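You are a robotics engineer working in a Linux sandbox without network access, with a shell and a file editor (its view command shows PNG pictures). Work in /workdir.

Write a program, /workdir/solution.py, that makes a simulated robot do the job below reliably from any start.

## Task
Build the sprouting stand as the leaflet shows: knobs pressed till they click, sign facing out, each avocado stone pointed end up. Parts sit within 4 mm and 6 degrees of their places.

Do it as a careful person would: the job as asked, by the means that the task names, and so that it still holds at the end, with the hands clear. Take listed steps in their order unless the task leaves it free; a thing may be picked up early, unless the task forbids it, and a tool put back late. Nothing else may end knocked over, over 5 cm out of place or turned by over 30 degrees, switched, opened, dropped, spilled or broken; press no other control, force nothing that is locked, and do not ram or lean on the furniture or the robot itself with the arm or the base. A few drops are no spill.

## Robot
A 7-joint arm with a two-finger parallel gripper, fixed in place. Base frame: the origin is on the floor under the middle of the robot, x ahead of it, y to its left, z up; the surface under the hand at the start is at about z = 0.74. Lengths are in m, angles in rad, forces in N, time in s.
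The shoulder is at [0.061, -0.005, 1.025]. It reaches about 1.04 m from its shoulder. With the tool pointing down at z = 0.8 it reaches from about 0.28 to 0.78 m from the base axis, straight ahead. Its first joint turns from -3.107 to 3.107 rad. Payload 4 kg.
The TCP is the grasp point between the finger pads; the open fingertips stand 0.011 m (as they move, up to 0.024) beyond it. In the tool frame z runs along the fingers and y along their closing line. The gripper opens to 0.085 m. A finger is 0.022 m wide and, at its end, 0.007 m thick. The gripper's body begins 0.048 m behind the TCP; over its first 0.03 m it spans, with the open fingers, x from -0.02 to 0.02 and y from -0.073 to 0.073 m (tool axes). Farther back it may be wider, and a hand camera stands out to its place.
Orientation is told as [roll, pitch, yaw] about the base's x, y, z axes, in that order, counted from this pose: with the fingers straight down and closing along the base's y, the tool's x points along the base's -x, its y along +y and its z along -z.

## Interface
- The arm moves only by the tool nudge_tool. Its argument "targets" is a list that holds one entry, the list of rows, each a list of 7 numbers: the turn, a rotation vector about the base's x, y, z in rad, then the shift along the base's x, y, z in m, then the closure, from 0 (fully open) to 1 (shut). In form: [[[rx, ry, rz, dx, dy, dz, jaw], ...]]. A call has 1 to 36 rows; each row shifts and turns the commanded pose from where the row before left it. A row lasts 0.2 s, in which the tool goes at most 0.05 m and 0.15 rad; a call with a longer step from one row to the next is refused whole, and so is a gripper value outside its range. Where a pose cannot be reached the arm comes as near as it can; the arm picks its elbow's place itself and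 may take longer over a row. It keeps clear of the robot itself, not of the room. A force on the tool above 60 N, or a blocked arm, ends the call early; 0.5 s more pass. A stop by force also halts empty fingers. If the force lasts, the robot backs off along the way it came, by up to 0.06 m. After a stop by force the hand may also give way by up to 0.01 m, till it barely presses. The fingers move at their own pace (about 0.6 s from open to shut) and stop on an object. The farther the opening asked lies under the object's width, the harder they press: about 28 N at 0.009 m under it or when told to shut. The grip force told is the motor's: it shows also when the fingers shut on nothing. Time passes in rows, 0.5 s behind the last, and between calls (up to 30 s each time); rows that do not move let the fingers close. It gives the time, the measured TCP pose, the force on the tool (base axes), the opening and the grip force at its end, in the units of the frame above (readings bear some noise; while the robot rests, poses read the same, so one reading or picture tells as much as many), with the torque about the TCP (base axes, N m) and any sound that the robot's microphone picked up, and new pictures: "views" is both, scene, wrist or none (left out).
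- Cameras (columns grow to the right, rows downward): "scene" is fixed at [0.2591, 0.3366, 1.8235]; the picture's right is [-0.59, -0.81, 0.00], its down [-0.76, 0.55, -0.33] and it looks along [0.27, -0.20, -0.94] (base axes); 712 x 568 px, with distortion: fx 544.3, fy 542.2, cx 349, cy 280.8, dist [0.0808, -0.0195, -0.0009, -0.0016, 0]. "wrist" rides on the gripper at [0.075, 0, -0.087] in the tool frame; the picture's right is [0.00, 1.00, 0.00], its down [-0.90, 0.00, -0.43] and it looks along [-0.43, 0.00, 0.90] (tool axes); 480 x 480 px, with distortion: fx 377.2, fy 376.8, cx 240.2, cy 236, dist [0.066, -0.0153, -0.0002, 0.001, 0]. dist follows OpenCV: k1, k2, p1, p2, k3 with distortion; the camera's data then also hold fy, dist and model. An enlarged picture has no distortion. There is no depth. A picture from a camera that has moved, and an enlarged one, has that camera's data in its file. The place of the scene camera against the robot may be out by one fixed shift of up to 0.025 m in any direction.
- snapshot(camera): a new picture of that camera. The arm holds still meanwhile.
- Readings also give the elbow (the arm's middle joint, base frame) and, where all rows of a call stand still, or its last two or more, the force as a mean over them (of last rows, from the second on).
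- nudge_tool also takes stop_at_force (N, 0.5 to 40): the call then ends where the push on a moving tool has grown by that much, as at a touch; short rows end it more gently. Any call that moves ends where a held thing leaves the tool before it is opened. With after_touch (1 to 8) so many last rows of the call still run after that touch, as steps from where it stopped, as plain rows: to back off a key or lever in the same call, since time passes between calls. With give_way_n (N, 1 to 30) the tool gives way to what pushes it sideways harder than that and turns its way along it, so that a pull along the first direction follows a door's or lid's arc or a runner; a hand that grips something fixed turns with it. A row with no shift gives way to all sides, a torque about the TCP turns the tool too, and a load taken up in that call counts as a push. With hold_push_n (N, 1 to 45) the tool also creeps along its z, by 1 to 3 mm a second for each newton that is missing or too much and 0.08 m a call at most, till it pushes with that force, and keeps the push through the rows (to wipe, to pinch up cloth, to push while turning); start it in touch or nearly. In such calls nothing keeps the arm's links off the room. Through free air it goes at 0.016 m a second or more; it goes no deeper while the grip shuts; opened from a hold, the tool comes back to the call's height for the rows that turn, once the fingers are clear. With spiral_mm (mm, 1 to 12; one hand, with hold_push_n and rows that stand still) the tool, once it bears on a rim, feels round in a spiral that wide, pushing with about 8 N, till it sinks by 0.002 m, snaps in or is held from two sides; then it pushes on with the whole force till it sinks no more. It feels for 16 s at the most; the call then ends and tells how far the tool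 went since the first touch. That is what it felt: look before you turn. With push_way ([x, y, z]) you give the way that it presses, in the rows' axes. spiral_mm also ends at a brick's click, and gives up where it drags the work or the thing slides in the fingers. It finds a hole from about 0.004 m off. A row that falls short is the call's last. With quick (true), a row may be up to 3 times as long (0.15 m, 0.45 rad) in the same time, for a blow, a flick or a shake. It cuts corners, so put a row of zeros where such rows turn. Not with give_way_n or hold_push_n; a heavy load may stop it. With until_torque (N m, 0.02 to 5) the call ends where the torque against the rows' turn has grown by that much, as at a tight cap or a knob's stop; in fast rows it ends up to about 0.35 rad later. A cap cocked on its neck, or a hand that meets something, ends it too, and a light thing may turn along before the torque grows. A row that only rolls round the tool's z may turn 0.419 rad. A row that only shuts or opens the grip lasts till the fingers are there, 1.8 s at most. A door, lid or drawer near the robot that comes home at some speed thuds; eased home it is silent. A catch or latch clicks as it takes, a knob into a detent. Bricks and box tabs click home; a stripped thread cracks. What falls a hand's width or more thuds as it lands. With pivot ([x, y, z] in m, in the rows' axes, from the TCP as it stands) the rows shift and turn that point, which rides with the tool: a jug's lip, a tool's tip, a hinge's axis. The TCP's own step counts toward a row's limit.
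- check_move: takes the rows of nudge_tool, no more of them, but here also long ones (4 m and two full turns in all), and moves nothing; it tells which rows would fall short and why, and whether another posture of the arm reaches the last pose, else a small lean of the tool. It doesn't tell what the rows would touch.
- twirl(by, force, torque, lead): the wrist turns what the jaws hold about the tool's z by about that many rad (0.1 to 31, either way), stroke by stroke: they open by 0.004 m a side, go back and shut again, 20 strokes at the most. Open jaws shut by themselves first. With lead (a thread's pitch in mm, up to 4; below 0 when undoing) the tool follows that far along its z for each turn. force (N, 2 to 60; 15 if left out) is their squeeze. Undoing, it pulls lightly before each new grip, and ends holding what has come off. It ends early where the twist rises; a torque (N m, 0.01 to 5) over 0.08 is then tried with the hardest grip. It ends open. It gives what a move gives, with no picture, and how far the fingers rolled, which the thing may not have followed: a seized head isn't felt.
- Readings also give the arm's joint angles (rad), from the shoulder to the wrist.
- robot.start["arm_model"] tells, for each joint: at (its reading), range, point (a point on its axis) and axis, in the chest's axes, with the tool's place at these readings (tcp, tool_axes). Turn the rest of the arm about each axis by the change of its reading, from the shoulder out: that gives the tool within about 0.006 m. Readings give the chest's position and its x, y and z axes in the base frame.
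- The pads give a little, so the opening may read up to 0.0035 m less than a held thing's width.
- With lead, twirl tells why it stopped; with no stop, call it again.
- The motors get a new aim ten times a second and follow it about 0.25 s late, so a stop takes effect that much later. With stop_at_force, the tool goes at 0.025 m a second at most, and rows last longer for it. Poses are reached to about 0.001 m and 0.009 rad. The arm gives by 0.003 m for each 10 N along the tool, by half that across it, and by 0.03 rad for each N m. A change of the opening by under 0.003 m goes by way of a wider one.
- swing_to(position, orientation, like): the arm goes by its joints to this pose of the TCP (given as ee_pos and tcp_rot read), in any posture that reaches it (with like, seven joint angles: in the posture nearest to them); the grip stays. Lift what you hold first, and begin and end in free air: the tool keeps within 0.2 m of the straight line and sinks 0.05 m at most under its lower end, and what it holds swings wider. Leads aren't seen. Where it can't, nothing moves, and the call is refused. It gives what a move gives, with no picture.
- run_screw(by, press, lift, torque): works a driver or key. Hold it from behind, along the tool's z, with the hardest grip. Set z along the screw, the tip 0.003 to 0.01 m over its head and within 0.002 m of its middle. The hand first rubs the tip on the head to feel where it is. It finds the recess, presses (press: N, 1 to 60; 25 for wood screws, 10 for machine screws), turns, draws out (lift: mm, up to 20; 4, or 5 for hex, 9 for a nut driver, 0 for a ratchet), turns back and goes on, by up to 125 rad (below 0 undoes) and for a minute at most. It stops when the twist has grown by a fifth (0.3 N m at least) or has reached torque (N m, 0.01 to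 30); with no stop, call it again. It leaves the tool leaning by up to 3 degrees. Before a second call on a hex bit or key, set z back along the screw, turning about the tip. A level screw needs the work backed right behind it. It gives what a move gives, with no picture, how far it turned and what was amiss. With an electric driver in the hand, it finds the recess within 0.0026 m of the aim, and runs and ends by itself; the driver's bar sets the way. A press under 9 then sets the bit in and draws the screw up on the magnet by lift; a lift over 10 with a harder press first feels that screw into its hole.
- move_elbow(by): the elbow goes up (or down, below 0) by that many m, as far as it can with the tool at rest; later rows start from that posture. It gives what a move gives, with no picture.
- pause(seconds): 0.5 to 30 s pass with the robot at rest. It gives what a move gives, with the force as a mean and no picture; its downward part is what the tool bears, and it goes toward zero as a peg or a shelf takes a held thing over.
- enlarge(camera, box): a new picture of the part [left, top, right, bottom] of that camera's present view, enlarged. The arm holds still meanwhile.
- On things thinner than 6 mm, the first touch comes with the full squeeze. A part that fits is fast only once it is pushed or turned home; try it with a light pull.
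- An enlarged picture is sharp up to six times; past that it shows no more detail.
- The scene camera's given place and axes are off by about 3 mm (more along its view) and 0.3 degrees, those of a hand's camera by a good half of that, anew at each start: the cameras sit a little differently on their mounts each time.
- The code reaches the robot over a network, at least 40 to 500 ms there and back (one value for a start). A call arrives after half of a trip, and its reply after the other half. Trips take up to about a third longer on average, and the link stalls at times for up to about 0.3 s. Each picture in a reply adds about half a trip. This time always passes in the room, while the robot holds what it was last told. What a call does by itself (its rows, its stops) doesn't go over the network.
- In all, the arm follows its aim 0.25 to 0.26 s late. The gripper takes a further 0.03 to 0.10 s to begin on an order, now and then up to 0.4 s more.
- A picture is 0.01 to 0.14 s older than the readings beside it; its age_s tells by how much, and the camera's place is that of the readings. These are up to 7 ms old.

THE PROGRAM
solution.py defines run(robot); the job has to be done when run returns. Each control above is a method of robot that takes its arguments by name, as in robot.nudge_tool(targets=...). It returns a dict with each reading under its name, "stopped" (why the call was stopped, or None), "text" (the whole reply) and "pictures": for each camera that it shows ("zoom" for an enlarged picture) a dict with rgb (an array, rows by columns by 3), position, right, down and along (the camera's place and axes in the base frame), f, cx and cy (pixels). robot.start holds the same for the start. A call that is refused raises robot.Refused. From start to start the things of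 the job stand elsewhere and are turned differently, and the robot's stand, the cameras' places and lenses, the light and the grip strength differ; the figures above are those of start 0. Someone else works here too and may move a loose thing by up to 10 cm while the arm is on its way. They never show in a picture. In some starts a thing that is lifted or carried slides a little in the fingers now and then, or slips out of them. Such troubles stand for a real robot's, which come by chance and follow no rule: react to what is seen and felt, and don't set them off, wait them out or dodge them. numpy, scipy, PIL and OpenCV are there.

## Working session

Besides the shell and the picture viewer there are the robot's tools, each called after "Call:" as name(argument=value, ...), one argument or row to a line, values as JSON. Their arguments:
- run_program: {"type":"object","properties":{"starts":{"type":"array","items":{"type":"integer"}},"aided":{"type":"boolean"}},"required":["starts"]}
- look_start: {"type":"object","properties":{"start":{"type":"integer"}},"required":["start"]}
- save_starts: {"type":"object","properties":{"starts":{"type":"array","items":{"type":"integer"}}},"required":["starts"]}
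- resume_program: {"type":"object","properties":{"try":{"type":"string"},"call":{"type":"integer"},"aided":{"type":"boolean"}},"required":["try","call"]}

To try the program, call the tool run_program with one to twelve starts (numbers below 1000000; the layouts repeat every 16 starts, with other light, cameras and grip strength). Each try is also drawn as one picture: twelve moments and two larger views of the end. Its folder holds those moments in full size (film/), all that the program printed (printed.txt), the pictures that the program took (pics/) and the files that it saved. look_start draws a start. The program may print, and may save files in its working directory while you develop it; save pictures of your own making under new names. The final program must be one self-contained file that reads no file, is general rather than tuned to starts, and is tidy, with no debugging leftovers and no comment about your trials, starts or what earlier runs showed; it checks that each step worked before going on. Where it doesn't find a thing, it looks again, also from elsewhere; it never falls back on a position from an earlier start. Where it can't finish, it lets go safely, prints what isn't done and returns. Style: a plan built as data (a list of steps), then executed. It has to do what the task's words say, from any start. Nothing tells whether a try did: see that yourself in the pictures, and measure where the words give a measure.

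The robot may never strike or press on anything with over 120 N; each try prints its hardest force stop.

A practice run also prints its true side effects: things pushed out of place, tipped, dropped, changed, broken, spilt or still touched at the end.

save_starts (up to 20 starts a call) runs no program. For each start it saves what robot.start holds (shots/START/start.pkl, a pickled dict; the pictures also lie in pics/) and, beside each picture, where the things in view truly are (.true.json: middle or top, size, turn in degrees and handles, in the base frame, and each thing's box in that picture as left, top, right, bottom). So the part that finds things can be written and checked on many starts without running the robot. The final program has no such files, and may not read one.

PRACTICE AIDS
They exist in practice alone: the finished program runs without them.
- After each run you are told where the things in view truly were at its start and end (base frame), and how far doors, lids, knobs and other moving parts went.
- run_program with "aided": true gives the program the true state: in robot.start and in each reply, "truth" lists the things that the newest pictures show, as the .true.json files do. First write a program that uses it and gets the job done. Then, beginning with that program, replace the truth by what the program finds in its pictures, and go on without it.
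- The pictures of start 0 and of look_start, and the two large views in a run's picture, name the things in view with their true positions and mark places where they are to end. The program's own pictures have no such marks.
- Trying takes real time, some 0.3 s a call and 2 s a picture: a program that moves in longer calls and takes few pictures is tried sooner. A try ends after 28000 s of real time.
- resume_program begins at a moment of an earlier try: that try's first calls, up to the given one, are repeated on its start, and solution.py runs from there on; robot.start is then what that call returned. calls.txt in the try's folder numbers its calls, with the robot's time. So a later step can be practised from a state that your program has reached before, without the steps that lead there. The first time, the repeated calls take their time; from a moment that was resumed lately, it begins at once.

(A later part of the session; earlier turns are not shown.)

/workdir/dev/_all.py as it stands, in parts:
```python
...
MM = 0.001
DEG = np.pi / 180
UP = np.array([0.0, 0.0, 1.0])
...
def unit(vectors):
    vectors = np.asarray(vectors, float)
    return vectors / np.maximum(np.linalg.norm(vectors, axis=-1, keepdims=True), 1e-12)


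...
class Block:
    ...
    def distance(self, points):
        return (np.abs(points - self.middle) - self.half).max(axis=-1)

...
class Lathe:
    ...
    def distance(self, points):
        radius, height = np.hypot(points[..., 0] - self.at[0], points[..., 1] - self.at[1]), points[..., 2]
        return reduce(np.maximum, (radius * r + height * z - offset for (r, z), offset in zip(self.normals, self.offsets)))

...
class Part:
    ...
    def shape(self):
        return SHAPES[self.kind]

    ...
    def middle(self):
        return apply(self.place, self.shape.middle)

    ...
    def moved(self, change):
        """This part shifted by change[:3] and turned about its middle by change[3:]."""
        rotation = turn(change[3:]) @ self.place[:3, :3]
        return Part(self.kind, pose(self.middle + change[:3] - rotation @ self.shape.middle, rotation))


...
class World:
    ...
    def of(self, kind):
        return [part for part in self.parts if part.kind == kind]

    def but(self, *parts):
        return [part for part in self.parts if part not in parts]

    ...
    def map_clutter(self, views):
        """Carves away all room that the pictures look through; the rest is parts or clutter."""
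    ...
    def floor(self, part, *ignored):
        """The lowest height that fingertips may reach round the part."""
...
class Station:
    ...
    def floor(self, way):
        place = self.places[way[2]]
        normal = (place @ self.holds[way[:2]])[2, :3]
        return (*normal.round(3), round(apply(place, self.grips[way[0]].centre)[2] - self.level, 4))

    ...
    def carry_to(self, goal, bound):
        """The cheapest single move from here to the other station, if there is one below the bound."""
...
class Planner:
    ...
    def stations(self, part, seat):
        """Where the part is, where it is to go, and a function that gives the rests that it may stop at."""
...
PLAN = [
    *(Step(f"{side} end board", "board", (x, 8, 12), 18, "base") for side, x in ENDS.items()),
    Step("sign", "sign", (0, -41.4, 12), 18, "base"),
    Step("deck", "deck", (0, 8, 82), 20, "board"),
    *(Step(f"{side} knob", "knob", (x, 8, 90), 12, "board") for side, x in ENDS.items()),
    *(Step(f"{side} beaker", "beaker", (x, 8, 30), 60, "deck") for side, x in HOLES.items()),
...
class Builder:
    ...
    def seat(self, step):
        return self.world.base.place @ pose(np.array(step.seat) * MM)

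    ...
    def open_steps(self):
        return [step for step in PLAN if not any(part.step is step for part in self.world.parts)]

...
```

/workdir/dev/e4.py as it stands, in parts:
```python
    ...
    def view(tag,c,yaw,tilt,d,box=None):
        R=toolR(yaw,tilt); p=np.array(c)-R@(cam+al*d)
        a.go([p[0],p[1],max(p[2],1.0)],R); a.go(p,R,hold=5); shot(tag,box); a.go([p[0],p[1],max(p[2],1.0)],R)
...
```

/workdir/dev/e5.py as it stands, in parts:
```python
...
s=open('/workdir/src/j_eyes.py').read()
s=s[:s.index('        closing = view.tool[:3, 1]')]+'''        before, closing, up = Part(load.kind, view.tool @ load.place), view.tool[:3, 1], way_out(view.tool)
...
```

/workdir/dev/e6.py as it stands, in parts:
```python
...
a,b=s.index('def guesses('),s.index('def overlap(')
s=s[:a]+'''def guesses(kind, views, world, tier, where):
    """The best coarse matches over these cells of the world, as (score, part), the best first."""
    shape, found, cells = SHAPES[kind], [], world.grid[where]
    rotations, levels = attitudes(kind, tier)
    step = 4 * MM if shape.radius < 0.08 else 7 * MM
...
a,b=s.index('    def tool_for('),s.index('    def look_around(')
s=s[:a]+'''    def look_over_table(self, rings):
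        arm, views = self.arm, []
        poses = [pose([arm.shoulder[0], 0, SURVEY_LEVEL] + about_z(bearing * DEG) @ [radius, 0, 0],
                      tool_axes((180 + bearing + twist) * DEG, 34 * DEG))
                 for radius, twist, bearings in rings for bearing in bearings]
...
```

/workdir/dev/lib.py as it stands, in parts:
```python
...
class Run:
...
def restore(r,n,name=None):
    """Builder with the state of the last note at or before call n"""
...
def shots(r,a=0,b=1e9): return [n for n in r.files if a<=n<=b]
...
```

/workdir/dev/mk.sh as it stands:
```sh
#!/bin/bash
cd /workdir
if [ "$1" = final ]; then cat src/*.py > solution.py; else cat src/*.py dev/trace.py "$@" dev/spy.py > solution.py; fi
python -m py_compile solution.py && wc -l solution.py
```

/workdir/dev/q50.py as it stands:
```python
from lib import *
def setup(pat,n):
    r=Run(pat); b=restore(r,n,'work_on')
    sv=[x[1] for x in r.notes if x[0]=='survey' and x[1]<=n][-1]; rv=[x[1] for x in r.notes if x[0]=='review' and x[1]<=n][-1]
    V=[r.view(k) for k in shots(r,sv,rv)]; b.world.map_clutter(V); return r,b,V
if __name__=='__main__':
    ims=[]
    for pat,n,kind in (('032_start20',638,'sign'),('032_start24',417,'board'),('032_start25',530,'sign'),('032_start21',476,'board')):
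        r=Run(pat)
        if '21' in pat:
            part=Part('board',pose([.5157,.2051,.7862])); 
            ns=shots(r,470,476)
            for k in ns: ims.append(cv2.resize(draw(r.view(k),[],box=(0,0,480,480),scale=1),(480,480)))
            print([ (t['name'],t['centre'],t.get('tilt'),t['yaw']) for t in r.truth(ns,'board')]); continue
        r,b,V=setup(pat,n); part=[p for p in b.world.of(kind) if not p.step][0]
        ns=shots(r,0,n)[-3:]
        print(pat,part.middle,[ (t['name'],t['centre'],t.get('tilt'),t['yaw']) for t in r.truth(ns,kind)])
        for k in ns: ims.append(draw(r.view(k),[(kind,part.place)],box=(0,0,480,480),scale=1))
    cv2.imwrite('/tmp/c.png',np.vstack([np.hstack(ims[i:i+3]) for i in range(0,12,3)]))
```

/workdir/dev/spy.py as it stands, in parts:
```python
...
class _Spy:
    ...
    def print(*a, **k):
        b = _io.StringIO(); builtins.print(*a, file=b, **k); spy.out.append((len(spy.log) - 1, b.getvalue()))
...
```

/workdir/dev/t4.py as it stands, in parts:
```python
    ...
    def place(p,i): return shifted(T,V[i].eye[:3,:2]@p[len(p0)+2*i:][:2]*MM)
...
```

```bash
cd /workdir; cat src/k_build.py
```

```text
# ---------------------------------------------------------------- the job

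@dataclass(frozen=True)
class Step:
    """A part of this kind goes to the seat (mm in the base's frame), entry mm deep into or onto another."""
    name: str
    kind: str
    seat: tuple
    entry: float
    onto: str


ENDS, HOLES = {"left": -120, "right": 120}, {"middle": 0, "left": -72, "right": 72}
PLAN = [
    *(Step(f"{side} end board", "board", (x, 8, 12), 18, "base") for side, x in ENDS.items()),
    Step("sign", "sign", (0, -41.4, 12), 18, "base"),
    Step("deck", "deck", (0, 8, 82), 20, "board"),
    *(Step(f"{side} knob", "knob", (x, 8, 90), 12, "board") for side, x in ENDS.items()),
    *(Step(f"{side} beaker", "beaker", (x, 8, 30), 60, "deck") for side, x in HOLES.items()),
    *(Step(f"{side} collar", "collar", (x, 8, 114), 8, "beaker") for side, x in HOLES.items()),
    *(Step(f"{side} stone", "stone", (x, 8, 118), 14, "collar") for side, x in HOLES.items()),
]
MOST_OFF, MOST_TILT = 4 * MM, 6 * DEG
SELF_CENTRING = ("knob", "collar", "stone")
PUSHES = {"board": (6, 12), "sign": (6, 12), "deck": (6,), "knob": (6, 12, 20), "beaker": (6,), "collar": (6,), "stone": (3,)}
MOST_ATTEMPTS = 12
FEELERS = [(0, 0), (0, 0), (1.5, 0), (-1.5, 0), (0, 1.5), (0, -1.5)]


class Builder:
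    def __init__(self, robot):
        self.robot = robot
        self.arm, self.world = Arm(robot), World()
        self.pilot, self.planner = Pilot(self.arm, self.world), Planner(self.arm, self.world)
        self.eyes = Eyes(robot, self.arm, self.world, self.pilot)
        self.attempts = dict.fromkeys([*PLAN, None], 0)
        self.move = None

    def seat(self, step):
        return self.world.base.place @ pose(np.array(step.seat) * MM)

    def sits(self, part, step):
        """Whether the part is in this step's seat: well within the tolerances or, after several attempts, within them."""
        share = 0.83 if self.attempts[step] < 4 else 1
        seat = Part(step.kind, self.seat(step))
        twist = min(length(turn_of(place[:3, :3].T @ part.place[:3, :3])) for place in alike(step.kind, seat.place))
        return (length(part.middle - seat.middle) < (1.25 if step.kind in SELF_CENTRING else share) * MOST_OFF
                and (angle_between(part.axis, UP) if part.shape.round else twist) < share * MOST_TILT)

    def open_steps(self):
        return [step for step in PLAN if not any(part.step is step for part in self.world.parts)]

    def execute(self):
        """Works on the first open step till none is left and a last look agrees."""
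        self.eyes.get_bearings()
        in_doubt = False
        while True:
            step = next(iter(self.open_steps()), None)
            self.attempts[step] += 2 if self.eyes.at_a_loss else 1
            if self.attempts[step] > MOST_ATTEMPTS:
                raise Trouble("too many attempts")
            try:
                if in_doubt:
                    self.take_stock()
                    step, in_doubt = next(iter(self.open_steps()), None), False
                if step:
                    self.work_on(step)
                elif self.look_over_stand():
                    return
            except (Trouble, self.robot.Refused) as trouble:
                print(f"{step.name if step else 'last look'}: {trouble}")
                in_doubt = True

    def take_stock(self):
        """Frees the hand and finds all parts anew; a lost one may be in a seat, or part of the way in."""
        self.free_hand()
        self.eyes.survey([Part(step.kind, raised(self.seat(step), share * step.entry * MM))
                          for step in PLAN for share in (0, 0.5, 1)])

    def work_on(self, step):
        seat = Part(step.kind, self.seat(step))
        loose = [part for part in self.world.of(step.kind) if not part.step]
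        loose = [part for part in loose if overlap(part, seat)] or loose
        if self.eyes.missing(step.kind):
            raise Trouble(f"a {step.kind} is nowhere to be seen")
        part, clicks = loose[0], self.arm.clicks
        if not self.sits(part, step):
            self.move = self.planner.to_seat(loose, seat.place)
            part = self.move.part
            if part is None:
                self.world.parts = self.world.but(*loose)
                raise Trouble("found no way to take hold of it")
            if not self.pick_up(self.move):
                return
            clicks = self.arm.clicks
            if not overlap(Part(step.kind, self.move.goal), seat):
                return self.rest(part)
            self.insert(step, inverse(self.world.base.place) @ self.move.goal)
        if step.kind == "knob" and self.arm.clicks == clicks:
            self.press(part)
        self.inspect(part, step)

    def hover(self, tool, part):
        """The pose over this grasp of the part from which the camera has it in view and the fingers are clear of it."""
        tips = apply(tool, [0, 0, fingertip(self.arm.opening)])[2] - PAD_HALF_WIDTH * abs(tool[2, 0])
        return self.arm.within_reach(shifted(tool, way_out(tool) * max(part.top + 0.025 - tips, 0.05)))

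    def pick_up(self, move):
        """Grasps the part and lifts it; False if it turns out to have moved, so that the move needs planning anew."""
        arm, part = self.arm, move.part
        planned, spin = Part(part.kind, part.place), inverse(part.place) @ move.start
        arm.jaw = 1 - move.grip.opening(SPARE_BEFORE) / FULL_OPENING
        self.pilot.travel(self.hover(move.start @ move.hold, part))
        self.eyes.confirm(part)
        if np.abs(part.hull - planned.hull).max() > 8 * MM:
            self.eyes.find_anew(part, plain=part.kind != "stone")  # which may have toppled
            return False
        move.start = part.place @ spin
        grasp = move.start @ move.hold
        over = self.hover(grasp, part)
        near = shifted(over, -0.018 * way_out(grasp))
        arm.go(near, step=0.02, rest=1)
        arm.trim(near, 0.7 * MM)
        self.world.parts.remove(part)
        self.planner.failed_grasps.append(grasp)  # till the lift has proved it
        if not self.close_on(grasp, move.grip):
            arm.set_opening(move.grip.opening(SPARE_BEFORE))
            arm.go(over, step=0.02)
            raise Trouble(f"the fingers did not get hold of the {part.kind}")
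        arm.holding = arm.opening
        self.pilot.load = Part(part.kind, shifted(inverse(move.hold), apply(inverse(arm.tool), grasp[:3, 3]) * [1, 0, 1]))
        arm.go(raised(grasp, 0.025), step=0.012)
        self.planner.failed_grasps.pop()
        return True

    def close_on(self, grasp, grip):
        """Feels its way down to the grasp and squeezes; returns whether the fingers hold something of the grip's width."""
        arm = self.arm
        if not arm.move(grasp, step=0.005, stop_at_force=5):
            arm.trim(grasp, 0.8 * MM)
        elif length(arm.tool[:3, 3] - grasp[:3, 3]) > 3 * MM:
            return False
        else:
            arm.go(shifted(arm.tool, 0.7 * MM * way_out(grasp)))
        arm.set_opening(grip.opening(SQUEEZE))
        return max(grip.width - 5, 1.5) < arm.opening / MM < grip.width + 3

    def aim_at(self, step, goal, view):
        """The goal, shifted to suit how the parts that are to hold this one sit in their own play."""
        shifts, held = [], Part(step.kind, view.tool @ self.pilot.load.place)
        for part in self.world.of(step.onto):
            if part.step and length((part.middle - goal[:3, 3])[:2]) < max(part.shape.size[0], held.shape.size[0]) / 2:
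                part.place = fit(part, [view], freedom((1, 1, 0), (0, 0, 0.3)), [*self.world.but(part), held],
                                 (3, 2, 1.5)).place
                shifts.append((part.place - self.seat(part.step))[:3, 3] * [1, 1, 0])
        return shifted(goal, np.mean(shifts, axis=0)) if shifts else goal

    def line_up(self, step, goal_on_base):
        """Measures the stand and the load, and follows the stand if need be; returns the tool's pose at the seat."""
        for _ in range(2):
            if abs(self.arm.opening - self.arm.holding) > 2.2 * MM:
                raise Trouble("it has worked loose in the fingers")
            view = self.eyes.confirm(self.world.base)
            put = self.aim_at(step, self.world.base.place @ goal_on_base, view) @ inverse(self.pilot.load.place)
            over = raised(put, step.entry * MM + 0.02)
            if length((over - self.arm.aim)[:3, 3]) < 0.02:
                break
            self.pilot.travel(over)
        return put

    def insert(self, step, goal_on_base):
        """Takes the load to its seat, lowers it till it bears there, and lets go."""
        arm, load, entry = self.arm, self.pilot.load, step.entry * MM
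        self.pilot.travel(raised(self.world.base.place @ goal_on_base @ inverse(load.place), entry + 0.02))
        for feeler in FEELERS:
            put = self.line_up(step, goal_on_base)
            put = shifted(put, about_z(heading(put)) @ [*feeler, 0] * MM)
            over, ready, clicks = raised(put, entry + 0.02), raised(put, entry + 0.004), arm.clicks
            arm.go(ready, step=0.005, rest=1, stop_at_force=6)
            arm.trim(ready)
            for push in PUSHES[step.kind]:
                arm.move(raised(put, -0.012), step=0.0005 * min(push, 6), stop_at_force=push)
                short = arm.tool[2, 3] - put[2, 3]
                if arm.clicks > clicks if step.kind == "knob" else short < 2.5 * MM:
                    break
                if short > entry - 1.5 * MM and push > 6:
                    break
            if short < (3 * MM if step.kind == "deck" else 0.55 * entry):
                if step.kind == "beaker":  # its hole is too wide to centre it
                    arm.trim(raised(put, short))
                return self.let_go(raised(arm.tool @ load.place, -short))
            arm.go(over, step=0.015, rest=2)
        raise Trouble("it does not go in")

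    def set_down(self, goal):
        """Puts the load on the table, or back where it came from."""
        arm, load = self.arm, self.pilot.load
        self.pilot.travel(raised(goal @ inverse(load.place), 0.035))
        self.eyes.measure_load(self.eyes.snap())
        put = goal @ inverse(load.place)
        arm.go(raised(put, 0.025), step=0.012, rest=1)
        arm.trim(raised(put, 0.025))
        arm.move(raised(put, -0.006), step=0.0025, stop_at_force=3)
        self.let_go(raised(arm.tool @ load.place, put[2, 3] - arm.tool[2, 3]))

    def rest(self, part):
        """Sets the load down on its way to the seat; a round part is looked for again, as it may roll."""
        self.set_down(self.move.goal)
        if part.shape.round:
            self.eyes.find_anew(part, plain=False)

    def let_go(self, place):
        arm, move = self.arm, self.move
        move.part.place = place
        self.world.parts.append(move.part)
        arm.holding = self.pilot.load = None
        arm.set_opening(move.grip.opening(SPARE_AFTER))
        arm.go(self.hover(arm.tool, move.part), step=0.02, rest=2)

    def press(self, knob):
        """Presses on the knob with the shut fingers till it clicks or goes no further."""
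        arm, clicks = self.arm, self.arm.clicks
        tips = apply(knob.place, [0, 0, knob.shape.size[2]])
        tools = [pose(tips - fingertip(0) * axes[:, 2], axes) for axes in
                 (tool_axes(yaw * DEG, lean * DEG) for yaw in range(0, 360, 15) for lean in (-20, -10, 0, 10, 20))]
        tool = min(tools, key=lambda tool: self.planner.awkwardness(tool) + self.planner.crowding(tool, 0, knob))
        self.pilot.travel(raised(tool, 0.03))
        arm.set_opening(0)
        for push in (12, 25):
            arm.move(raised(tool, -0.015), step=0.003, stop_at_force=push)
            if arm.clicks > clicks:
                break
        arm.go(raised(tool, 0.05), step=0.02)
        arm.set_opening(0.05, rest=2)

    def inspect(self, part, step):
        """Measures a part that should be seated, and counts its step as done if it is."""
        eyes, others = self.eyes, self.world.but(part)
        views = (eyes.measure_axis(part) if part.kind == "stone" else
                 list(eyes.look_around(part, 2, (45, 55), 0.24)) if part.kind == "sign" else []) or [eyes.snap()]
        motions = freedom((2, 2, 2), (0, 0, 0)) if part.kind == "stone" else freedom((2, 2, 1), (0.5, 0.5, 1))
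        fits = [fit(part, views, motions, others)]
        if support(fits[0], views, others) < 0.7 * SURE[part.kind]:
            to_seat = Part(step.kind, self.seat(step)).middle - part.middle
            fits += [fit(Part(part.kind, shifted(part.place, to_seat + np.array([x, y, 0]) * MM)), views, motions, others)
                     for x, y in FEELERS[1:]]
        part.place = max(fits, key=lambda fitted: support(fitted, views, others)).place
        if support(part, views, others) < (1 if part.kind == "stone" else 0.5) * SURE[part.kind]:
            self.world.parts.remove(part)
            raise Trouble(f"the {part.kind} is not in its seat")
        if part.kind == "sign":
            eyes.read_sign(part, views)
        part.step = step if self.sits(part, step) else None

    def look_over_stand(self):
        """A last look at what lies on top; returns whether all is in its place."""
        views = list(self.eyes.look_around(self.world.of("deck")[0], 3, (45, 55), 0.3))
        self.eyes.review(views)
        for stone in self.world.of("stone"):
            if not self.sits(fit(stone, views, freedom((2, 2, 2), (8, 8, 0)), self.world.but(stone)), stone.step):
                self.inspect(stone, stone.step)
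        return not self.open_steps()

    def free_hand(self):
        """Puts back what the hand still holds, and rises clear of everything."""
        arm = self.arm
        if arm.holding:
            self.set_down(self.move.start)
        self.pilot.load = None
        arm.aim = arm.tool.copy()
        arm.move(arm.within_reach(raised(arm.tool, np.clip(self.world.table + 0.25 - arm.tool[2, 3], 0.005, 0.15))), step=0.025)
        arm.set_opening(FULL_OPENING)


def run(robot):
    builder = Builder(robot)
    try:
        builder.execute()
    except Exception as trouble:  # whatever the cause, the hand must still let go safely
        print(f"Giving up: {trouble}")
    try:
        builder.free_hand()
    except (Trouble, robot.Refused) as trouble:
        print(f"Could not clear the hand: {trouble}")
    undone = [step.name for step in builder.open_steps()]
    print("Not done: " + ", ".join(undone) if undone else "The stand is built.")
```

```bash
cd /workdir; cat src/j_eyes.py
```

```text
# ---------------------------------------------------------------- looking

KIT = {"base": 1, "deck": 1, "rack": 1, "sign": 1, "board": 2, "collar": 3, "stone": 3, "knob": 2, "beaker": 3}
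SURE = {"base": 0.38, "deck": 0.38, "rack": 0.4, "sign": 0.3, "board": 0.37, "collar": 0.3, "stone": 0.33,
        "knob": 0.38, "beaker": 0.27}
ROUNDS = [  # rings of (the TCP's distance from the shoulder's axis, twist of the hand, bearings)
    [(0.347, 0, (-30, -5, 20, 45, 70)), (0.657, 0, (66, 50, 34, 18, 2, -14))],
    [(0.61, 50, (-22, -4, 14, 32, 50)), (0.47, -50, (78, 56, 34, 12, -10))],
]
SURVEY_LEVEL = 1.076
RACK_SLOTS = [("sign", -50.1, -90), ("board", 1.7, 0), ("board", 51.7, 0)]


def turned_over(place):
    """The four ways in which the sign can fill this place."""
    middle = SHAPES["sign"].middle
    flips = [np.diag(signs) for signs in ((1.0, 1, 1), (-1.0, -1, 1), (1.0, -1, -1), (-1.0, 1, -1))]
    return [place @ pose(middle - flip @ middle, flip) for flip in flips]


def lettering(sign, views, others):
    """How much chalk the pictures show where this sign has its word: 1 plenty, -1 none, 0 not in sight."""
    band = apply(sign.place, np.mgrid[-30:31:1.0, -2.1:-2, 40:48:1.0].reshape(3, -1).T * MM)
    board = apply(sign.place, np.mgrid[-36:37:4.0, -2.1:-2, 20:56:4.0].reshape(3, -1).T * MM)
    total = weight = 0.0
    for view in views:
        facing = unit(sign.middle - view.eye[:3, 3]) @ sign.place[:3, 1]
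        seen = [points[unhidden(points, view, others)] for points in (band, board)]
        if facing > 0.25 and min(len(seen[0]) / len(band), len(seen[1]) / len(board)) > 0.3:
            chalk, ground = (view.logs()[view.cells(view.project(points))][:, 2] for points in seen)
            total += facing * np.clip((chalk.mean() - np.percentile(ground, 20) - 0.25) / 0.15, -1, 1)
            weight += facing
    return total / (weight + 0.1)


def in_line(part, other, eye):
    """Whether the two parts may overlap as this eye sees them."""
    rays = part.middle - eye[:3, 3], other.middle - eye[:3, 3]
    return angle_between(*rays) < part.shape.radius / length(rays[0]) + other.shape.radius / length(rays[1])


def right_way_round(part, views, others):
    """A round part, or the same turned end for end. A beaker's ends differ only by the rings of its foot."""
    def evidence(way):
        if part.kind != "beaker":
            return support(way, views, others)
        return max(support(Part("beaker's foot", shifted(way.place, way.axis * shift * MM)), views, others)
                   for shift in np.arange(-4, 4.5, 0.5))

    return max(part, fit(part.moved(np.r_[0, 0, 0, np.pi * part.place[:3, 0]]), views, LOOSE, others), key=evidence)


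def at_best_tilt(share, part, views, others):
    """The belief in a fallen part and the part, after tipping it every way for as long as that suits the pictures better."""
    while share > 0.4 * SURE[part.kind]:
        rivals = [fit(part.moved(np.r_[0, 0, rise * MM, angle * DEG * axis]), views, LOOSE, others, (9, 7, 5, 3, 2, 1.5))
                  for axis, angle, rise in product(part.place[:3, :3].T, (-18, 18), (-5, 5))]
        best = max(((belief(rival, views, others) - 0.04, rival) for rival in rivals), key=lambda result: result[0])
        if best[0] < share + 0.02:
            break
        share, part = best
    return share, part


def at_right_hole(deck, views, others):
    """The deck, or the same some holes further on: as they are all alike, it fits fairly well there too."""
    def evidence(way):
        return support(way, views, others) * colour_match(way, views, others) + 0.02 * (way is deck)

    return max(deck, *(fit(Part("deck", deck.place @ pose([x * MM, 0, 0])), views, LOOSE, others, (7, 5, 3, 2, 1.5))
                       for x in (-144, -72, 72, 144)), key=evidence)


class Eyes:
    """Keeps the world up to date with what the wrist camera shows."""

    def __init__(self, robot, arm, world, pilot):
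        self.robot, self.arm, self.world, self.pilot = robot, arm, world, pilot
        self.camera = Camera()
        self.first_views, self.first_places, self.open_ground = [], None, None
        self.mirages = []
        self.at_a_loss = True

    def snap(self):
        return View(self.camera, self.robot.snapshot(camera="wrist")["pictures"]["wrist"], self.arm.tool, self.arm.opening)

    def close_up(self, part, view):
        """An enlarged picture of the part, from where this view was taken."""
        pixels = view.project(part.hull)
        middle, half = (pixels.min(axis=0) + pixels.max(axis=0)) / 2, 0.6 * np.ptp(pixels, axis=0).max()
        box = np.clip([*(middle - half), *(middle + half)], 0, len(view.free))
        picture = self.robot.enlarge(camera="wrist", box=box.round().astype(int).tolist())["pictures"]["zoom"]
        return View(self.camera, picture, view.tool, self.arm.opening)

    def look_over_table(self, rings):
        arm, views = self.arm, []
        poses = [pose([arm.shoulder[0], 0, SURVEY_LEVEL] + about_z(bearing * DEG) @ [radius, 0, 0],
                      tool_axes((180 + bearing + twist) * DEG, 34 * DEG))
                 for radius, twist, bearings in rings for bearing in bearings]
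        arm.jaw = 0.0
        if self.world.gaps is not None:
            self.pilot.travel(poses[0])
        for tool in poses:
            if arm.swing(tool):
                break
        for tool in poses:
            arm.glide(*arm.route(arm.aim, tool))
            views.append(self.snap())
        return views

    def look_around(self, part, count, slants=(30, 45), distance=0.27):
        """Yields pictures of the part from well-spread directions."""
        def likeness(a, b):
            return 2.5 * (a[2] @ b[2]) ** 2 + a[2] @ b[2] + 3 * np.exp(-(angle_between(a[1][:3, 2], b[1][:3, 2]) / 0.5) ** 2)

        options, body, skyline = [], self.pilot.body(), self.pilot.skyline()
        for yaw, slant, side in product(range(0, 360, 15), slants, (-1, 1)):
            axes = tool_axes(yaw * DEG, (17 + side * slant) * DEG)
            sight = axes @ self.camera.mount[:3, :3] @ unit([0, -0.15, 1])
            for away in distance + np.array([0, 0.07, 0.14]):
                tool = pose(part.middle - away * sight - axes @ self.camera.mount[:3, 3], axes)
                if np.isfinite(self.arm.strain(tool)) and self.world.headroom(tool, body, skyline) > 0:
                    eye, others = tool @ self.camera.mount, self.world.but(part)
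                    seen = in_sight(apply(part.place, part.shape.inside), eye, others)
                    merged = any(other.kind == part.kind == "stone" and in_line(part, other, eye) for other in others)
                    facing = sight @ part.place[:3, 1] if part.kind == "sign" else 0
                    cost = self.arm.strain(tool) + 8 * away - 3 * seen.mean() + 3 * merged - 2 * facing
                    options.append((cost, tool, unit(sight[:2])))
                    break
        taken = []
        for _ in range(count if options else 0):
            taken.append(min(options, key=lambda option: option[0] + sum(likeness(option, old) for old in taken)
                             + 0.02 * len(self.arm.sweep(self.arm.aim, option[1]))))
            self.pilot.travel(taken[-1][1])
            yield self.snap()

    def measure_axis(self, stone):
        """Finds the stone's axis where the planes cross that enlarged pictures show it in; returns the plain pictures."""
        others, views, planes = self.world.but(stone), [], 0.02 * np.eye(3)
        for view in self.look_around(stone, 2, (55, 65), 0.22):
            sight = unit(stone.middle - view.eye[:3, 3])
            side = unit(np.cross(sight, stone.axis))
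            motions = freedom((2, 2, 2), (4, 0, 10), np.c_[side, np.cross(sight, side), sight])
            fitted = fit(stone, [view], motions, others, (8, 5, 3, 2, 1.5))
            fitted = fit(fitted, [self.close_up(fitted, view)], motions, others, (8, 6, 4, 3, 2))
            normal = np.cross(sight, fitted.axis)
            planes += np.outer(normal, normal)
            views.append(view)
        stone.place = stone.moved(np.r_[0, 0, 0, turn_of(aligning(stone.axis, np.linalg.solve(planes, stone.axis)))]).place
        return views

    def get_bearings(self):
        """Finds the base, calibrates the camera on it, and finds the other parts as they are laid out."""
        world = self.world
        for count in (1, 1, 2, 2):
            views = [view for rings in ROUNDS[:count] for view in self.look_over_table(rings)]
            self.camera.balance(views)
            world.area = table_area(views, world.table)
            world.parts = [base for share, base in search("base", views, world, [], 0, world.around())[:1]
                           if share > 0.4 * SURE["base"]]
            world.map_clutter(views)
            close = list(self.look_around(world.base, 5, (10, 30), 0.2)) if world.parts else []
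            if close and self.calibrate_on_base(views, close):
                self.find_all(views + close, world.around(), True, [])
                self.first_views = [view.shed() for view in views]
                self.first_places = world.heights(world.parts) > 0
                self.open_ground = cv2.erode(world.clutter, disc(0.01)) < 0.03
                return
        raise Trouble("did not find the base")

    def calibrate_on_base(self, views, close):
        """Returns whether the base, the one way round or the other, fits the survey and each close picture."""
        trials = []
        for place in alike("base", self.world.base.place):
            self.camera.mount = NOMINAL_MOUNT
            base = calibrate(self.camera, Part("base", place), views + close)
            shares = [support(base, group, unseen=0.3) for group in (views, *([view] for view in close))]
            trials.append((np.mean(shares), min(shares), base, self.camera.mount))
        _, least, base, mount = max(trials, key=lambda trial: trial[0])
        good = least > 0.55 * SURE["base"]
        self.camera.mount = mount if good else NOMINAL_MOUNT
        if good:
            self.world.parts, self.world.table = [base], base.place[2, 3]
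        return good

    def survey(self, hints):
        """Checks the known parts, and finds the others where the table has changed or else anywhere."""
        world, views = self.world, self.look_over_table(ROUNDS[0])
        self.review(views)
        likely = world.changed(views, self.first_views) & self.open_ground | self.first_places
        self.find_all(views, world.around() if self.at_a_loss else likely, False, hints)

    def find_all(self, views, where, as_laid_out, hints):
        """Finds the missing parts, if need be from more sides, and maps the clutter. Hints are parts that may be there."""
        self.mirages = []
        for rings in (None, *ROUNDS[1:]):
            views = views + (self.look_over_table(rings) if rings else [])
            self.world.map_clutter(views)
            for kind in KIT:
                self.find(kind, views, where, as_laid_out, hints)
            self.at_a_loss = any(self.missing(kind) for kind in KIT if kind != "rack")
            if not self.at_a_loss:
                break
        self.world.map_clutter(views)

    def review(self, views):
        """Forgets the parts that are no longer where they were."""
        world = self.world
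        self.relocate(world.base, views)
        for part in world.but(world.base):
            others = world.but(part)
            if part.step:
                there = part.kind not in ("collar", "stone") or colour_match(part, views, others) > 0.25
            else:
                part.place = fit(part, views, ON_TABLE, others).place
                there = support(part, views, others, unseen=1) > 0.75 * SURE[part.kind]
            if not there:
                world.parts.remove(part)

    def in_rack(self):
        """The parts that the rack's slots may hold."""
        return [Part(kind, rack.place @ pose(np.array([x, 0, 5]) * MM, about_z(yaw * DEG)))
                for rack in self.world.of("rack") for kind, x, yaw in RACK_SLOTS]

    def missing(self, kind):
        return KIT[kind] - len(self.world.of(kind))

    def find(self, kind, views, where, as_laid_out, hints):
        """Adds the missing parts of this kind; doubtful ones only after a closer look."""
        world, found = self.world, []
        for hint in (*hints, *self.in_rack()) if self.missing(kind) else ():
            if hint.kind == kind:
                hint = fit(hint, views, ON_TABLE if as_laid_out else LOOSE, world.parts)
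                found.append((support(hint, views, world.parts) + 0.03, hint))
        for tier in range(1 if kind == "rack" else 3):
            if not self.missing(kind):
                return
            found += search(kind, views, world, world.parts, tier, where)
            plain, looks = as_laid_out and tier == 0, KIT[kind] + 2
            for share, part in sorted(found, key=lambda result: -result[0]):
                if not (self.missing(kind) and looks) or share < (0.5 if plain or tier == 2 else 1.1) * SURE[kind]:
                    break
                if any(overlap(part, other) for other in world.parts + [m for s, m in self.mirages if share < s + 0.08]):
                    continue
                if kind == "rack" or plain and kind not in ("sign", "deck") and share > SURE[kind]:
                    world.parts.append(part)
                elif not self.examine(part, plain):
                    self.mirages.append((share, part))
                    looks -= 1

    def examine(self, guess, plain):
        """Looks closely at a guess and adds the part that is there; returns whether there is one."""
        world, kind = self.world, guess.kind
        views = list(self.look_around(guess, 2 if plain else 3))
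        fitted = fit(guess, views, ON_TABLE if plain and kind != "deck" else LOOSE, world.parts)
        found = [(max(belief(fitted, views, world.parts), support(fitted, views, world.parts) - 0.04), fitted)]
        for tier in range(0 if plain and found[0][0] > SURE[kind] else 3):
            found += [(share - 0.02 * tier, part) for share, part in
                      search(kind, views, world, world.parts, tier, world.around(guess.middle, 0.035))]
        share, part = max(found, key=lambda result: result[0])
        if part.shape.round and not plain:
            part = right_way_round(part, views, world.parts)
        elif not plain:
            share, part = at_best_tilt(share, part, views, world.parts)
        if kind == "deck":
            part = at_right_hole(part, views, world.parts)
            share = max(share, belief(part, views, world.parts))
        if share > SURE[kind]:
            world.parts.append(part)
            if kind == "sign":
                self.read_sign(part, views)
        return share > SURE[kind]

    def find_anew(self, part, plain):
        """Replaces what is known of the part by what a close look shows there."""
        self.world.parts.remove(part)
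        if not self.examine(part, plain):
            raise Trouble(f"lost sight of the {part.kind}")

    def read_sign(self, sign, views):
        """Turns the sign's frame to where the pictures show its lettering; returns how clearly they do."""
        others = self.world.but(sign)
        readings = [(lettering(Part("sign", place), views, others), place) for place in turned_over(sign.place)]
        reading, sign.place = max(readings, key=lambda option: option[0] + 0.1 * option[1][2, 2])
        return reading

    def relocate(self, part, views, held=()):
        """Fits a loose part, or the base with all that is seated on it; returns whether the pictures bear it out."""
        world, kind = self.world, part.kind
        riders = world.seated if kind == "base" else []
        motions = freedom((5, 5, 2), (2, 2, 4)) if kind == "deck" else UPRIGHT if kind == "stone" else ON_TABLE
        if any(load.kind == "deck" for load in held):  # it hides all that shows how far the base has slid lengthwise
            motions = freedom((0.2, 6, 0), (0, 0, 5), part.place[:3, :3])
        others = [*world.but(part, *riders), *held]

        def weigh(guess, reaches=(8, 5, 3, 2, 1.5)):
            fitted = fit(guess, views, motions, others, reaches, carried(riders, part, guess))
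            hue = 1 if kind == "base" else min(1, 0.6 + colour_match(fitted, views, others))
            return hue * support(fitted, views, others, riders=carried(riders, part, fitted)), fitted

        share, best = weigh(part)
        upright = part.axis[2] > 0.9
        if share < SURE[kind]:
            shifts = np.array([(0, 0, 0), (2, 0, 0), (-2, 0, 0), (0, 2, 0), (0, -2, 0)])
            if part.shape.round and not upright:
                rolled = np.outer(range(-36, 37, 6), unit(np.cross(part.axis, UP)))
                shifts = (shifts + rolled[:, None]).reshape(-1, 3)
            rivals = [weigh(Part(kind, shifted(part.place, shift * MM)), (4, 3, 2, 1.5)) for shift in shifts]
            share, best = max((share, best), *rivals, key=lambda result: result[0])
        if share < SURE[kind] and upright and (kind != "base" or len(views) > 1):
            reach = 0.13 if share < 0.7 * SURE[kind] else min(part.shape.radius, 0.13)
            for _, guess in search(kind, views, world, others, 0, world.around(part.middle, reach))[:2]:
                ways = [guess.place @ pose(rotation=about_z(yaw)) for yaw in (0, np.pi)]
                rival = weigh(Part(kind, max(ways, key=lambda place: place[:3, 0] @ part.place[:3, 0])))
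                if rival[0] > max(share + 0.1, 0.8 * SURE[kind]):
                    share, best = rival
        if share > 0.7 * SURE[kind]:
            for rider, moved in zip(riders, carried(riders, part, best)):
                rider.place = moved.place
            part.place = (at_right_hole(best, views, others) if kind == "deck" else best).place
        return share > 0.7 * SURE[kind]

    def confirm(self, part):
        """Measures the part from where the hand is, or else from higher up; returns the picture."""
        for rise in (0, 0.08, 0.1):
            if rise:
                self.arm.go(self.arm.within_reach(raised(self.arm.aim, rise)), rest=2)
            view = self.snap()
            if self.relocate(part, [view], self.measure_load(view)):
                return view
        raise Trouble(f"the {part.kind} is not where it was")

    def measure_load(self, view):
        """Finds how the load lies between the pads; returns it, if there is one, as a part in the room."""
        load = self.pilot.load
        if load is None:
            return []
        before, closing, up = Part(load.kind, view.tool @ load.place), view.tool[:3, 1], way_out(view.tool)
        axes = np.c_[np.cross(closing, up), closing, up]
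        roll, twist = {"board": (0, 1.0), "sign": (0, 0.7), "deck": (1.5, 0.2)}.get(load.kind, (0, 0))
        firm = freedom((0.5, 0.3, 0.7), (roll, 0.2, twist), axes)
        fits = [fit(before, [view], firm, (), (4, 3, 2))]

        def merit(part):
            return support(part, [view]) + 0.08 * (part is fits[0])

        for way, slides in ((axes[:, 0], (0,)), (up, (-4, 0, 4)), (view.tool[:3, 2], (-12, -8, -4, 4, 8, 12))):
            fits += [fit(Part(load.kind, shifted(before.place, way * slide * MM)), [view],
                         np.c_[firm, np.r_[way * 3 * MM, 0, 0, 0]], (), (8, 5, 3, 2)) for slide in slides]
        doubtful = max(map(merit, fits)) < SURE[load.kind] + 0.08
        pads = pose([0, 0, fingertip(self.arm.opening) - 0.008])
        for pitch in (-4, 0, 4) if load.kind == "deck" else range(-15, 16, 5) if doubtful else ():
            pivoted = view.tool @ pads @ pose(rotation=about_y(pitch * DEG)) @ inverse(pads) @ load.place
            fits.append(fit(Part(load.kind, pivoted), [view], freedom((1, 0.3, 3), (roll, 2, twist), axes), (), (10, 6, 4, 2.5)))
        held = max(fits, key=merit)
        held = held if merit(held) > 0.85 * SURE[load.kind] else before
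        load.place = inverse(view.tool) @ held.place
        return [held]
```

```bash
cd /workdir/dev; export OMP_NUM_THREADS=1 OPENBLAS_NUM_THREADS=1
cat > r16.py <<'E'
from q50 import *
r=Run('043_start515'); b=restore(r,308,'work_on'); w=b.world
w.map_clutter([r.view(k) for k in shots(r,0,45)])
step=[s for s in PLAN if s.name=='middle stone'][0]; seat=b.seat(step)
col=[p for p in w.of('collar') if p.step.name=='middle collar'][0]; P=col.place.copy()
stone=min(w.of('stone'),key=lambda p:p.middle[0])
N=b.seat(col.step); rng=np.random.default_rng(0)
for d in (2,3,4,4.9):
  for tilt in (0,3,5.5):
    out=[]
    for k in range(10):
        v=unit(rng.normal(size=3))*d*MM; a=rng.uniform(0,7); tl=np.array([np.cos(a),np.sin(a)])*tilt*DEG
        col.place=Part('collar',N).moved(np.r_[v,tl,0]).place
        start,goal,rests=b.planner.stations(stone,seat); m=start.carry_to(goal,24)
        out.append('%.1f:%.1f'%(v[2]*1e3,m.cost))
    print(d,tilt,*out,flush=True)
E
time timeout 500 python r16.py
```

```text
2 0 1.9:1.9 1.8:1.8 -0.8:1.1 -0.9:1.1 1.1:1.6 -0.9:1.1 -1.3:1.0 -1.8:0.9 0.7:1.5 1.5:1.8
2 3 1.1:1.8 1.9:2.0 0.3:1.5 -1.8:1.1 -1.6:1.1 1.6:1.9 1.9:2.0 0.0:1.4 1.7:2.0 0.1:1.5
2 5.5 -1.0:1.3 0.8:1.7 -0.3:1.3 0.6:1.7 -1.8:1.1 -0.3:1.4 -0.8:1.3 -0.5:1.4 1.9:2.1 0.9:1.8
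3 0 0.2:1.3 -2.6:0.8 -2.0:0.9 -0.0:1.2 -2.4:0.8 1.7:1.8 -2.9:0.8 -0.6:1.1 -0.0:1.2 -2.9:0.8
3 3 -2.0:1.1 0.1:1.5 1.5:1.8 1.6:1.8 -2.2:1.1 1.5:1.8 -1.7:1.1 -2.9:1.0 -0.8:1.3 -1.0:1.2
3 5.5 -2.6:1.0 0.5:1.7 0.3:1.5 -0.6:1.3 -2.5:1.0 -0.9:1.2 1.7:2.1 -1.6:1.1 -1.6:1.1 -2.5:1.0
4 0 2.1:1.9 -0.8:1.1 0.6:1.5 2.0:1.9 -3.1:0.8 -3.1:0.8 -2.5:0.8 3.4:2.3 -2.1:0.9 -3.5:0.7
4 3 -1.4:1.1 -1.4:1.1 -3.1:0.9 -2.8:0.9 -3.8:0.9 1.5:1.8 0.5:1.5 0.3:1.5 3.7:2.4 -2.4:1.0
4 5.5 1.2:1.8 2.6:2.3 0.5:1.5 1.5:2.0 2.2:2.1 -1.8:1.1 -0.7:1.2 4.0:2.6 -0.6:1.3 -1.0:1.3
4.9 0 -3.6:0.8 -3.1:0.8 -3.7:0.8 4.0:2.4 3.0:2.1 -3.3:0.8 -3.3:0.8 -3.2:0.8 -1.1:1.0 4.6:2.5
4.9 3 -2.6:1.0 -2.3:1.0 -1.1:1.1 -1.4:1.1 -2.4:1.0 -4.0:0.9 2.9:2.3 -2.3:1.0 4.0:2.5 -0.7:1.2
4.9 5.5 -0.2:1.3 2.5:2.1 -1.5:1.0 2.3:2.1 -1.9:1.0 -0.3:1.3 -2.0:1.0 -2.9:1.0 -4.8:0.8 0.5:1.4
real	0m47.001s
user	0m46.956s
sys	0m0.119s
```

```bash
cd /workdir/dev; export OMP_NUM_THREADS=1 OPENBLAS_NUM_THREADS=1
cat r6.py | head -40; echo ------; cat r11.py | head -40; echo -----; cat q50.py | head -60
```

```text
from r5 import *
r,b,V=setup('034_start207',494); part=[p for p in b.world.of('sign') if not p.step][0]
start,goal,rests=b.planner.stations(part,b.seat(PLAN[2]))
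print('table',b.world.table*1e3, start.level*1e3)
for g in range(4): print('goal',g,[(round(LEANS[l]/DEG),round(float(goal.costs[g,l].min()),1)) for l in np.argsort(LEANS) if np.isfinite(goal.costs[g,l].min())])
for s in rests():
    a=start.carry_to(s,24); c=s.carry_to(goal,24)
    print((s.places[0][:3,3]*1e3).round(),s.places[0][:3,2],s.places[0][2,1].round(),'%.1f %.1f'%(a.cost,c.cost), a.grip and (a.grip.width,a.grip.heights), round(s.level*1e3,1))
m=b.planner.to_seat([part],b.seat(PLAN[2])); print(m.cost,m.grip)
------
from q50 import *
r=Run('041_start415')
b=restore(r,179,'examine'); w=b.world
SV=[r.view(k) for k in shots(r,159,179)]; w.map_clutter(SV)
print([(round(s,2),(p.middle*1e3).round()) for s,p in search('sign',SV,w,w.parts,1,w.around(np.array([.528,.466,.79]),.1))[:3]])
V=[r.view(k) for k in shots(r,180)[:3]]
s,p=search('sign',V,w,w.parts,1,w.around(np.array([.528,.466,.79]),.035))[0]; print(s,p.middle*1e3)
w.parts.append(p); print(b.eyes.read_sign(p,V),p.place); w.map_clutter(SV)
m=b.planner.to_seat([p],b.seat(PLAN[2])); print(m.cost,m.grip,m.goal)
-----
from lib import *
def setup(pat,n):
    r=Run(pat); b=restore(r,n,'work_on')
    sv=[x[1] for x in r.notes if x[0]=='survey' and x[1]<=n][-1]; rv=[x[1] for x in r.notes if x[0]=='review' and x[1]<=n][-1]
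    V=[r.view(k) for k in shots(r,sv,rv)]; b.world.map_clutter(V); return r,b,V
if __name__=='__main__':
    ims=[]
    for pat,n,kind in (('032_start20',638,'sign'),('032_start24',417,'board'),('032_start25',530,'sign'),('032_start21',476,'board')):
        r=Run(pat)
        if '21' in pat:
            part=Part('board',pose([.5157,.2051,.7862])); 
            ns=shots(r,470,476)
            for k in ns: ims.append(cv2.resize(draw(r.view(k),[],box=(0,0,480,480),scale=1),(480,480)))
            print([ (t['name'],t['centre'],t.get('tilt'),t['yaw']) for t in r.truth(ns,'board')]); continue
        r,b,V=setup(pat,n); part=[p for p in b.world.of(kind) if not p.step][0]
        ns=shots(r,0,n)[-3:]
        print(pat,part.middle,[ (t['name'],t['centre'],t.get('tilt'),t['yaw']) for t in r.truth(ns,kind)])
        for k in ns: ims.append(draw(r.view(k),[(kind,part.place)],box=(0,0,480,480),scale=1))
    cv2.imwrite('/tmp/c.png',np.vstack([np.hstack(ims[i:i+3]) for i in range(0,12,3)]))
```

```bash
cd /workdir/dev; export OMP_NUM_THREADS=1 OPENBLAS_NUM_THREADS=1
cat > r17.py <<'E'
from q50 import *
def old(self, part, *ignored):
    angles = np.arange(16) * np.pi / 8
    ring = (min(part.shape.size[:2].max(), 0.06) / 2 + 0.005) * np.c_[np.cos(angles), np.sin(angles), 0 * angles]
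    levels = np.arange(self.table, part.top, MM / 2)
    points = (part.middle + ring)[:, None] * [1, 1, 0] + levels[:, None] * UP
    taken = np.any([other.distance(points) < 0 for other in self.but(part, *ignored)], axis=0)
    margin = {"stone": 0.2, "sign": -0.4}.get(part.kind, 2) * MM
    return max(self.table + min(margin, 0.8 * MM), np.median((taken * levels).max(axis=1)) + margin)
for pat in ('043_start515','041_start206','041_start207','041_start415','034_start207'):
    r=Run(pat); seen=set()
    for n in [x[1] for x in r.notes if x[0]=='work_on']:
        b=restore(r,n,'work_on'); w=b.world; w.bare=np.ones(w.clutter.shape,bool)
        st=b.open_steps()[0]
        for p in [p for p in w.of(st.kind) if not p.step]:
            pls=[('start',p.place),('seat',b.seat(st))]+[('rest',x) for x in b.planner.rests(p,b.seat(st))]
            for nm,pl in pls:
                q=Part(p.kind,pl); o,nw=old(w,q,p),w.floor(q,p)
                key=(st.name,nm,round((o-w.table)*1e3),round((nw-w.table)*1e3))
                if abs(o-nw)>0.3e-3 and key not in seen: seen.add(key); print(pat,n,st.name,nm,'%.1f %.1f'%((o-w.table)*1e3,(nw-w.table)*1e3),flush=True)
E
time timeout 550 python r17.py
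```

```text
043_start515 293 right collar seat 92.0 92.5
043_start515 308 middle stone rest 133.7 134.7
043_start515 308 middle stone rest 131.2 134.7
043_start515 308 middle stone rest 132.4 134.7
043_start515 308 middle stone rest 133.4 134.7
043_start515 334 left stone rest 132.4 134.7
043_start515 334 left stone rest 132.7 134.7
043_start515 415 right stone rest 134.2 134.7
043_start515 415 right stone rest 132.7 134.7
043_start515 415 right stone rest 131.7 134.7
043_start515 415 right stone rest 130.9 134.7
real	0m17.581s
user	0m17.431s
sys	0m0.092s
```

```bash
cd /workdir; dev/mk.sh final; cp solution.py dev/solution_044.py; diff solution.py dev/solution_042.py
```

```text
2027 solution.py
1037,1038c1037
<         radii = min(part.shape.size[:2].max(), 0.06) / 2 + np.array([2, 5, 8]) * MM
<         rings = radii[:, None, None] * np.c_[np.cos(angles), np.sin(angles), 0 * angles]
---
>         ring = (min(part.shape.size[:2].max(), 0.06) / 2 + 0.005) * np.c_[np.cos(angles), np.sin(angles), 0 * angles]
1040,1041c1039,1040
<         points = (part.middle + rings)[:, :, None] * [1, 1, 0] + levels[:, None] * UP
<         taken = np.any([other.distance(points) < 0 for other in self.but(part, *ignored)], axis=(0, 1))
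---
>         points = (part.middle + ring)[:, None] * [1, 1, 0] + levels[:, None] * UP
>         taken = np.any([other.distance(points) < 0 for other in self.but(part, *ignored)], axis=0)
```

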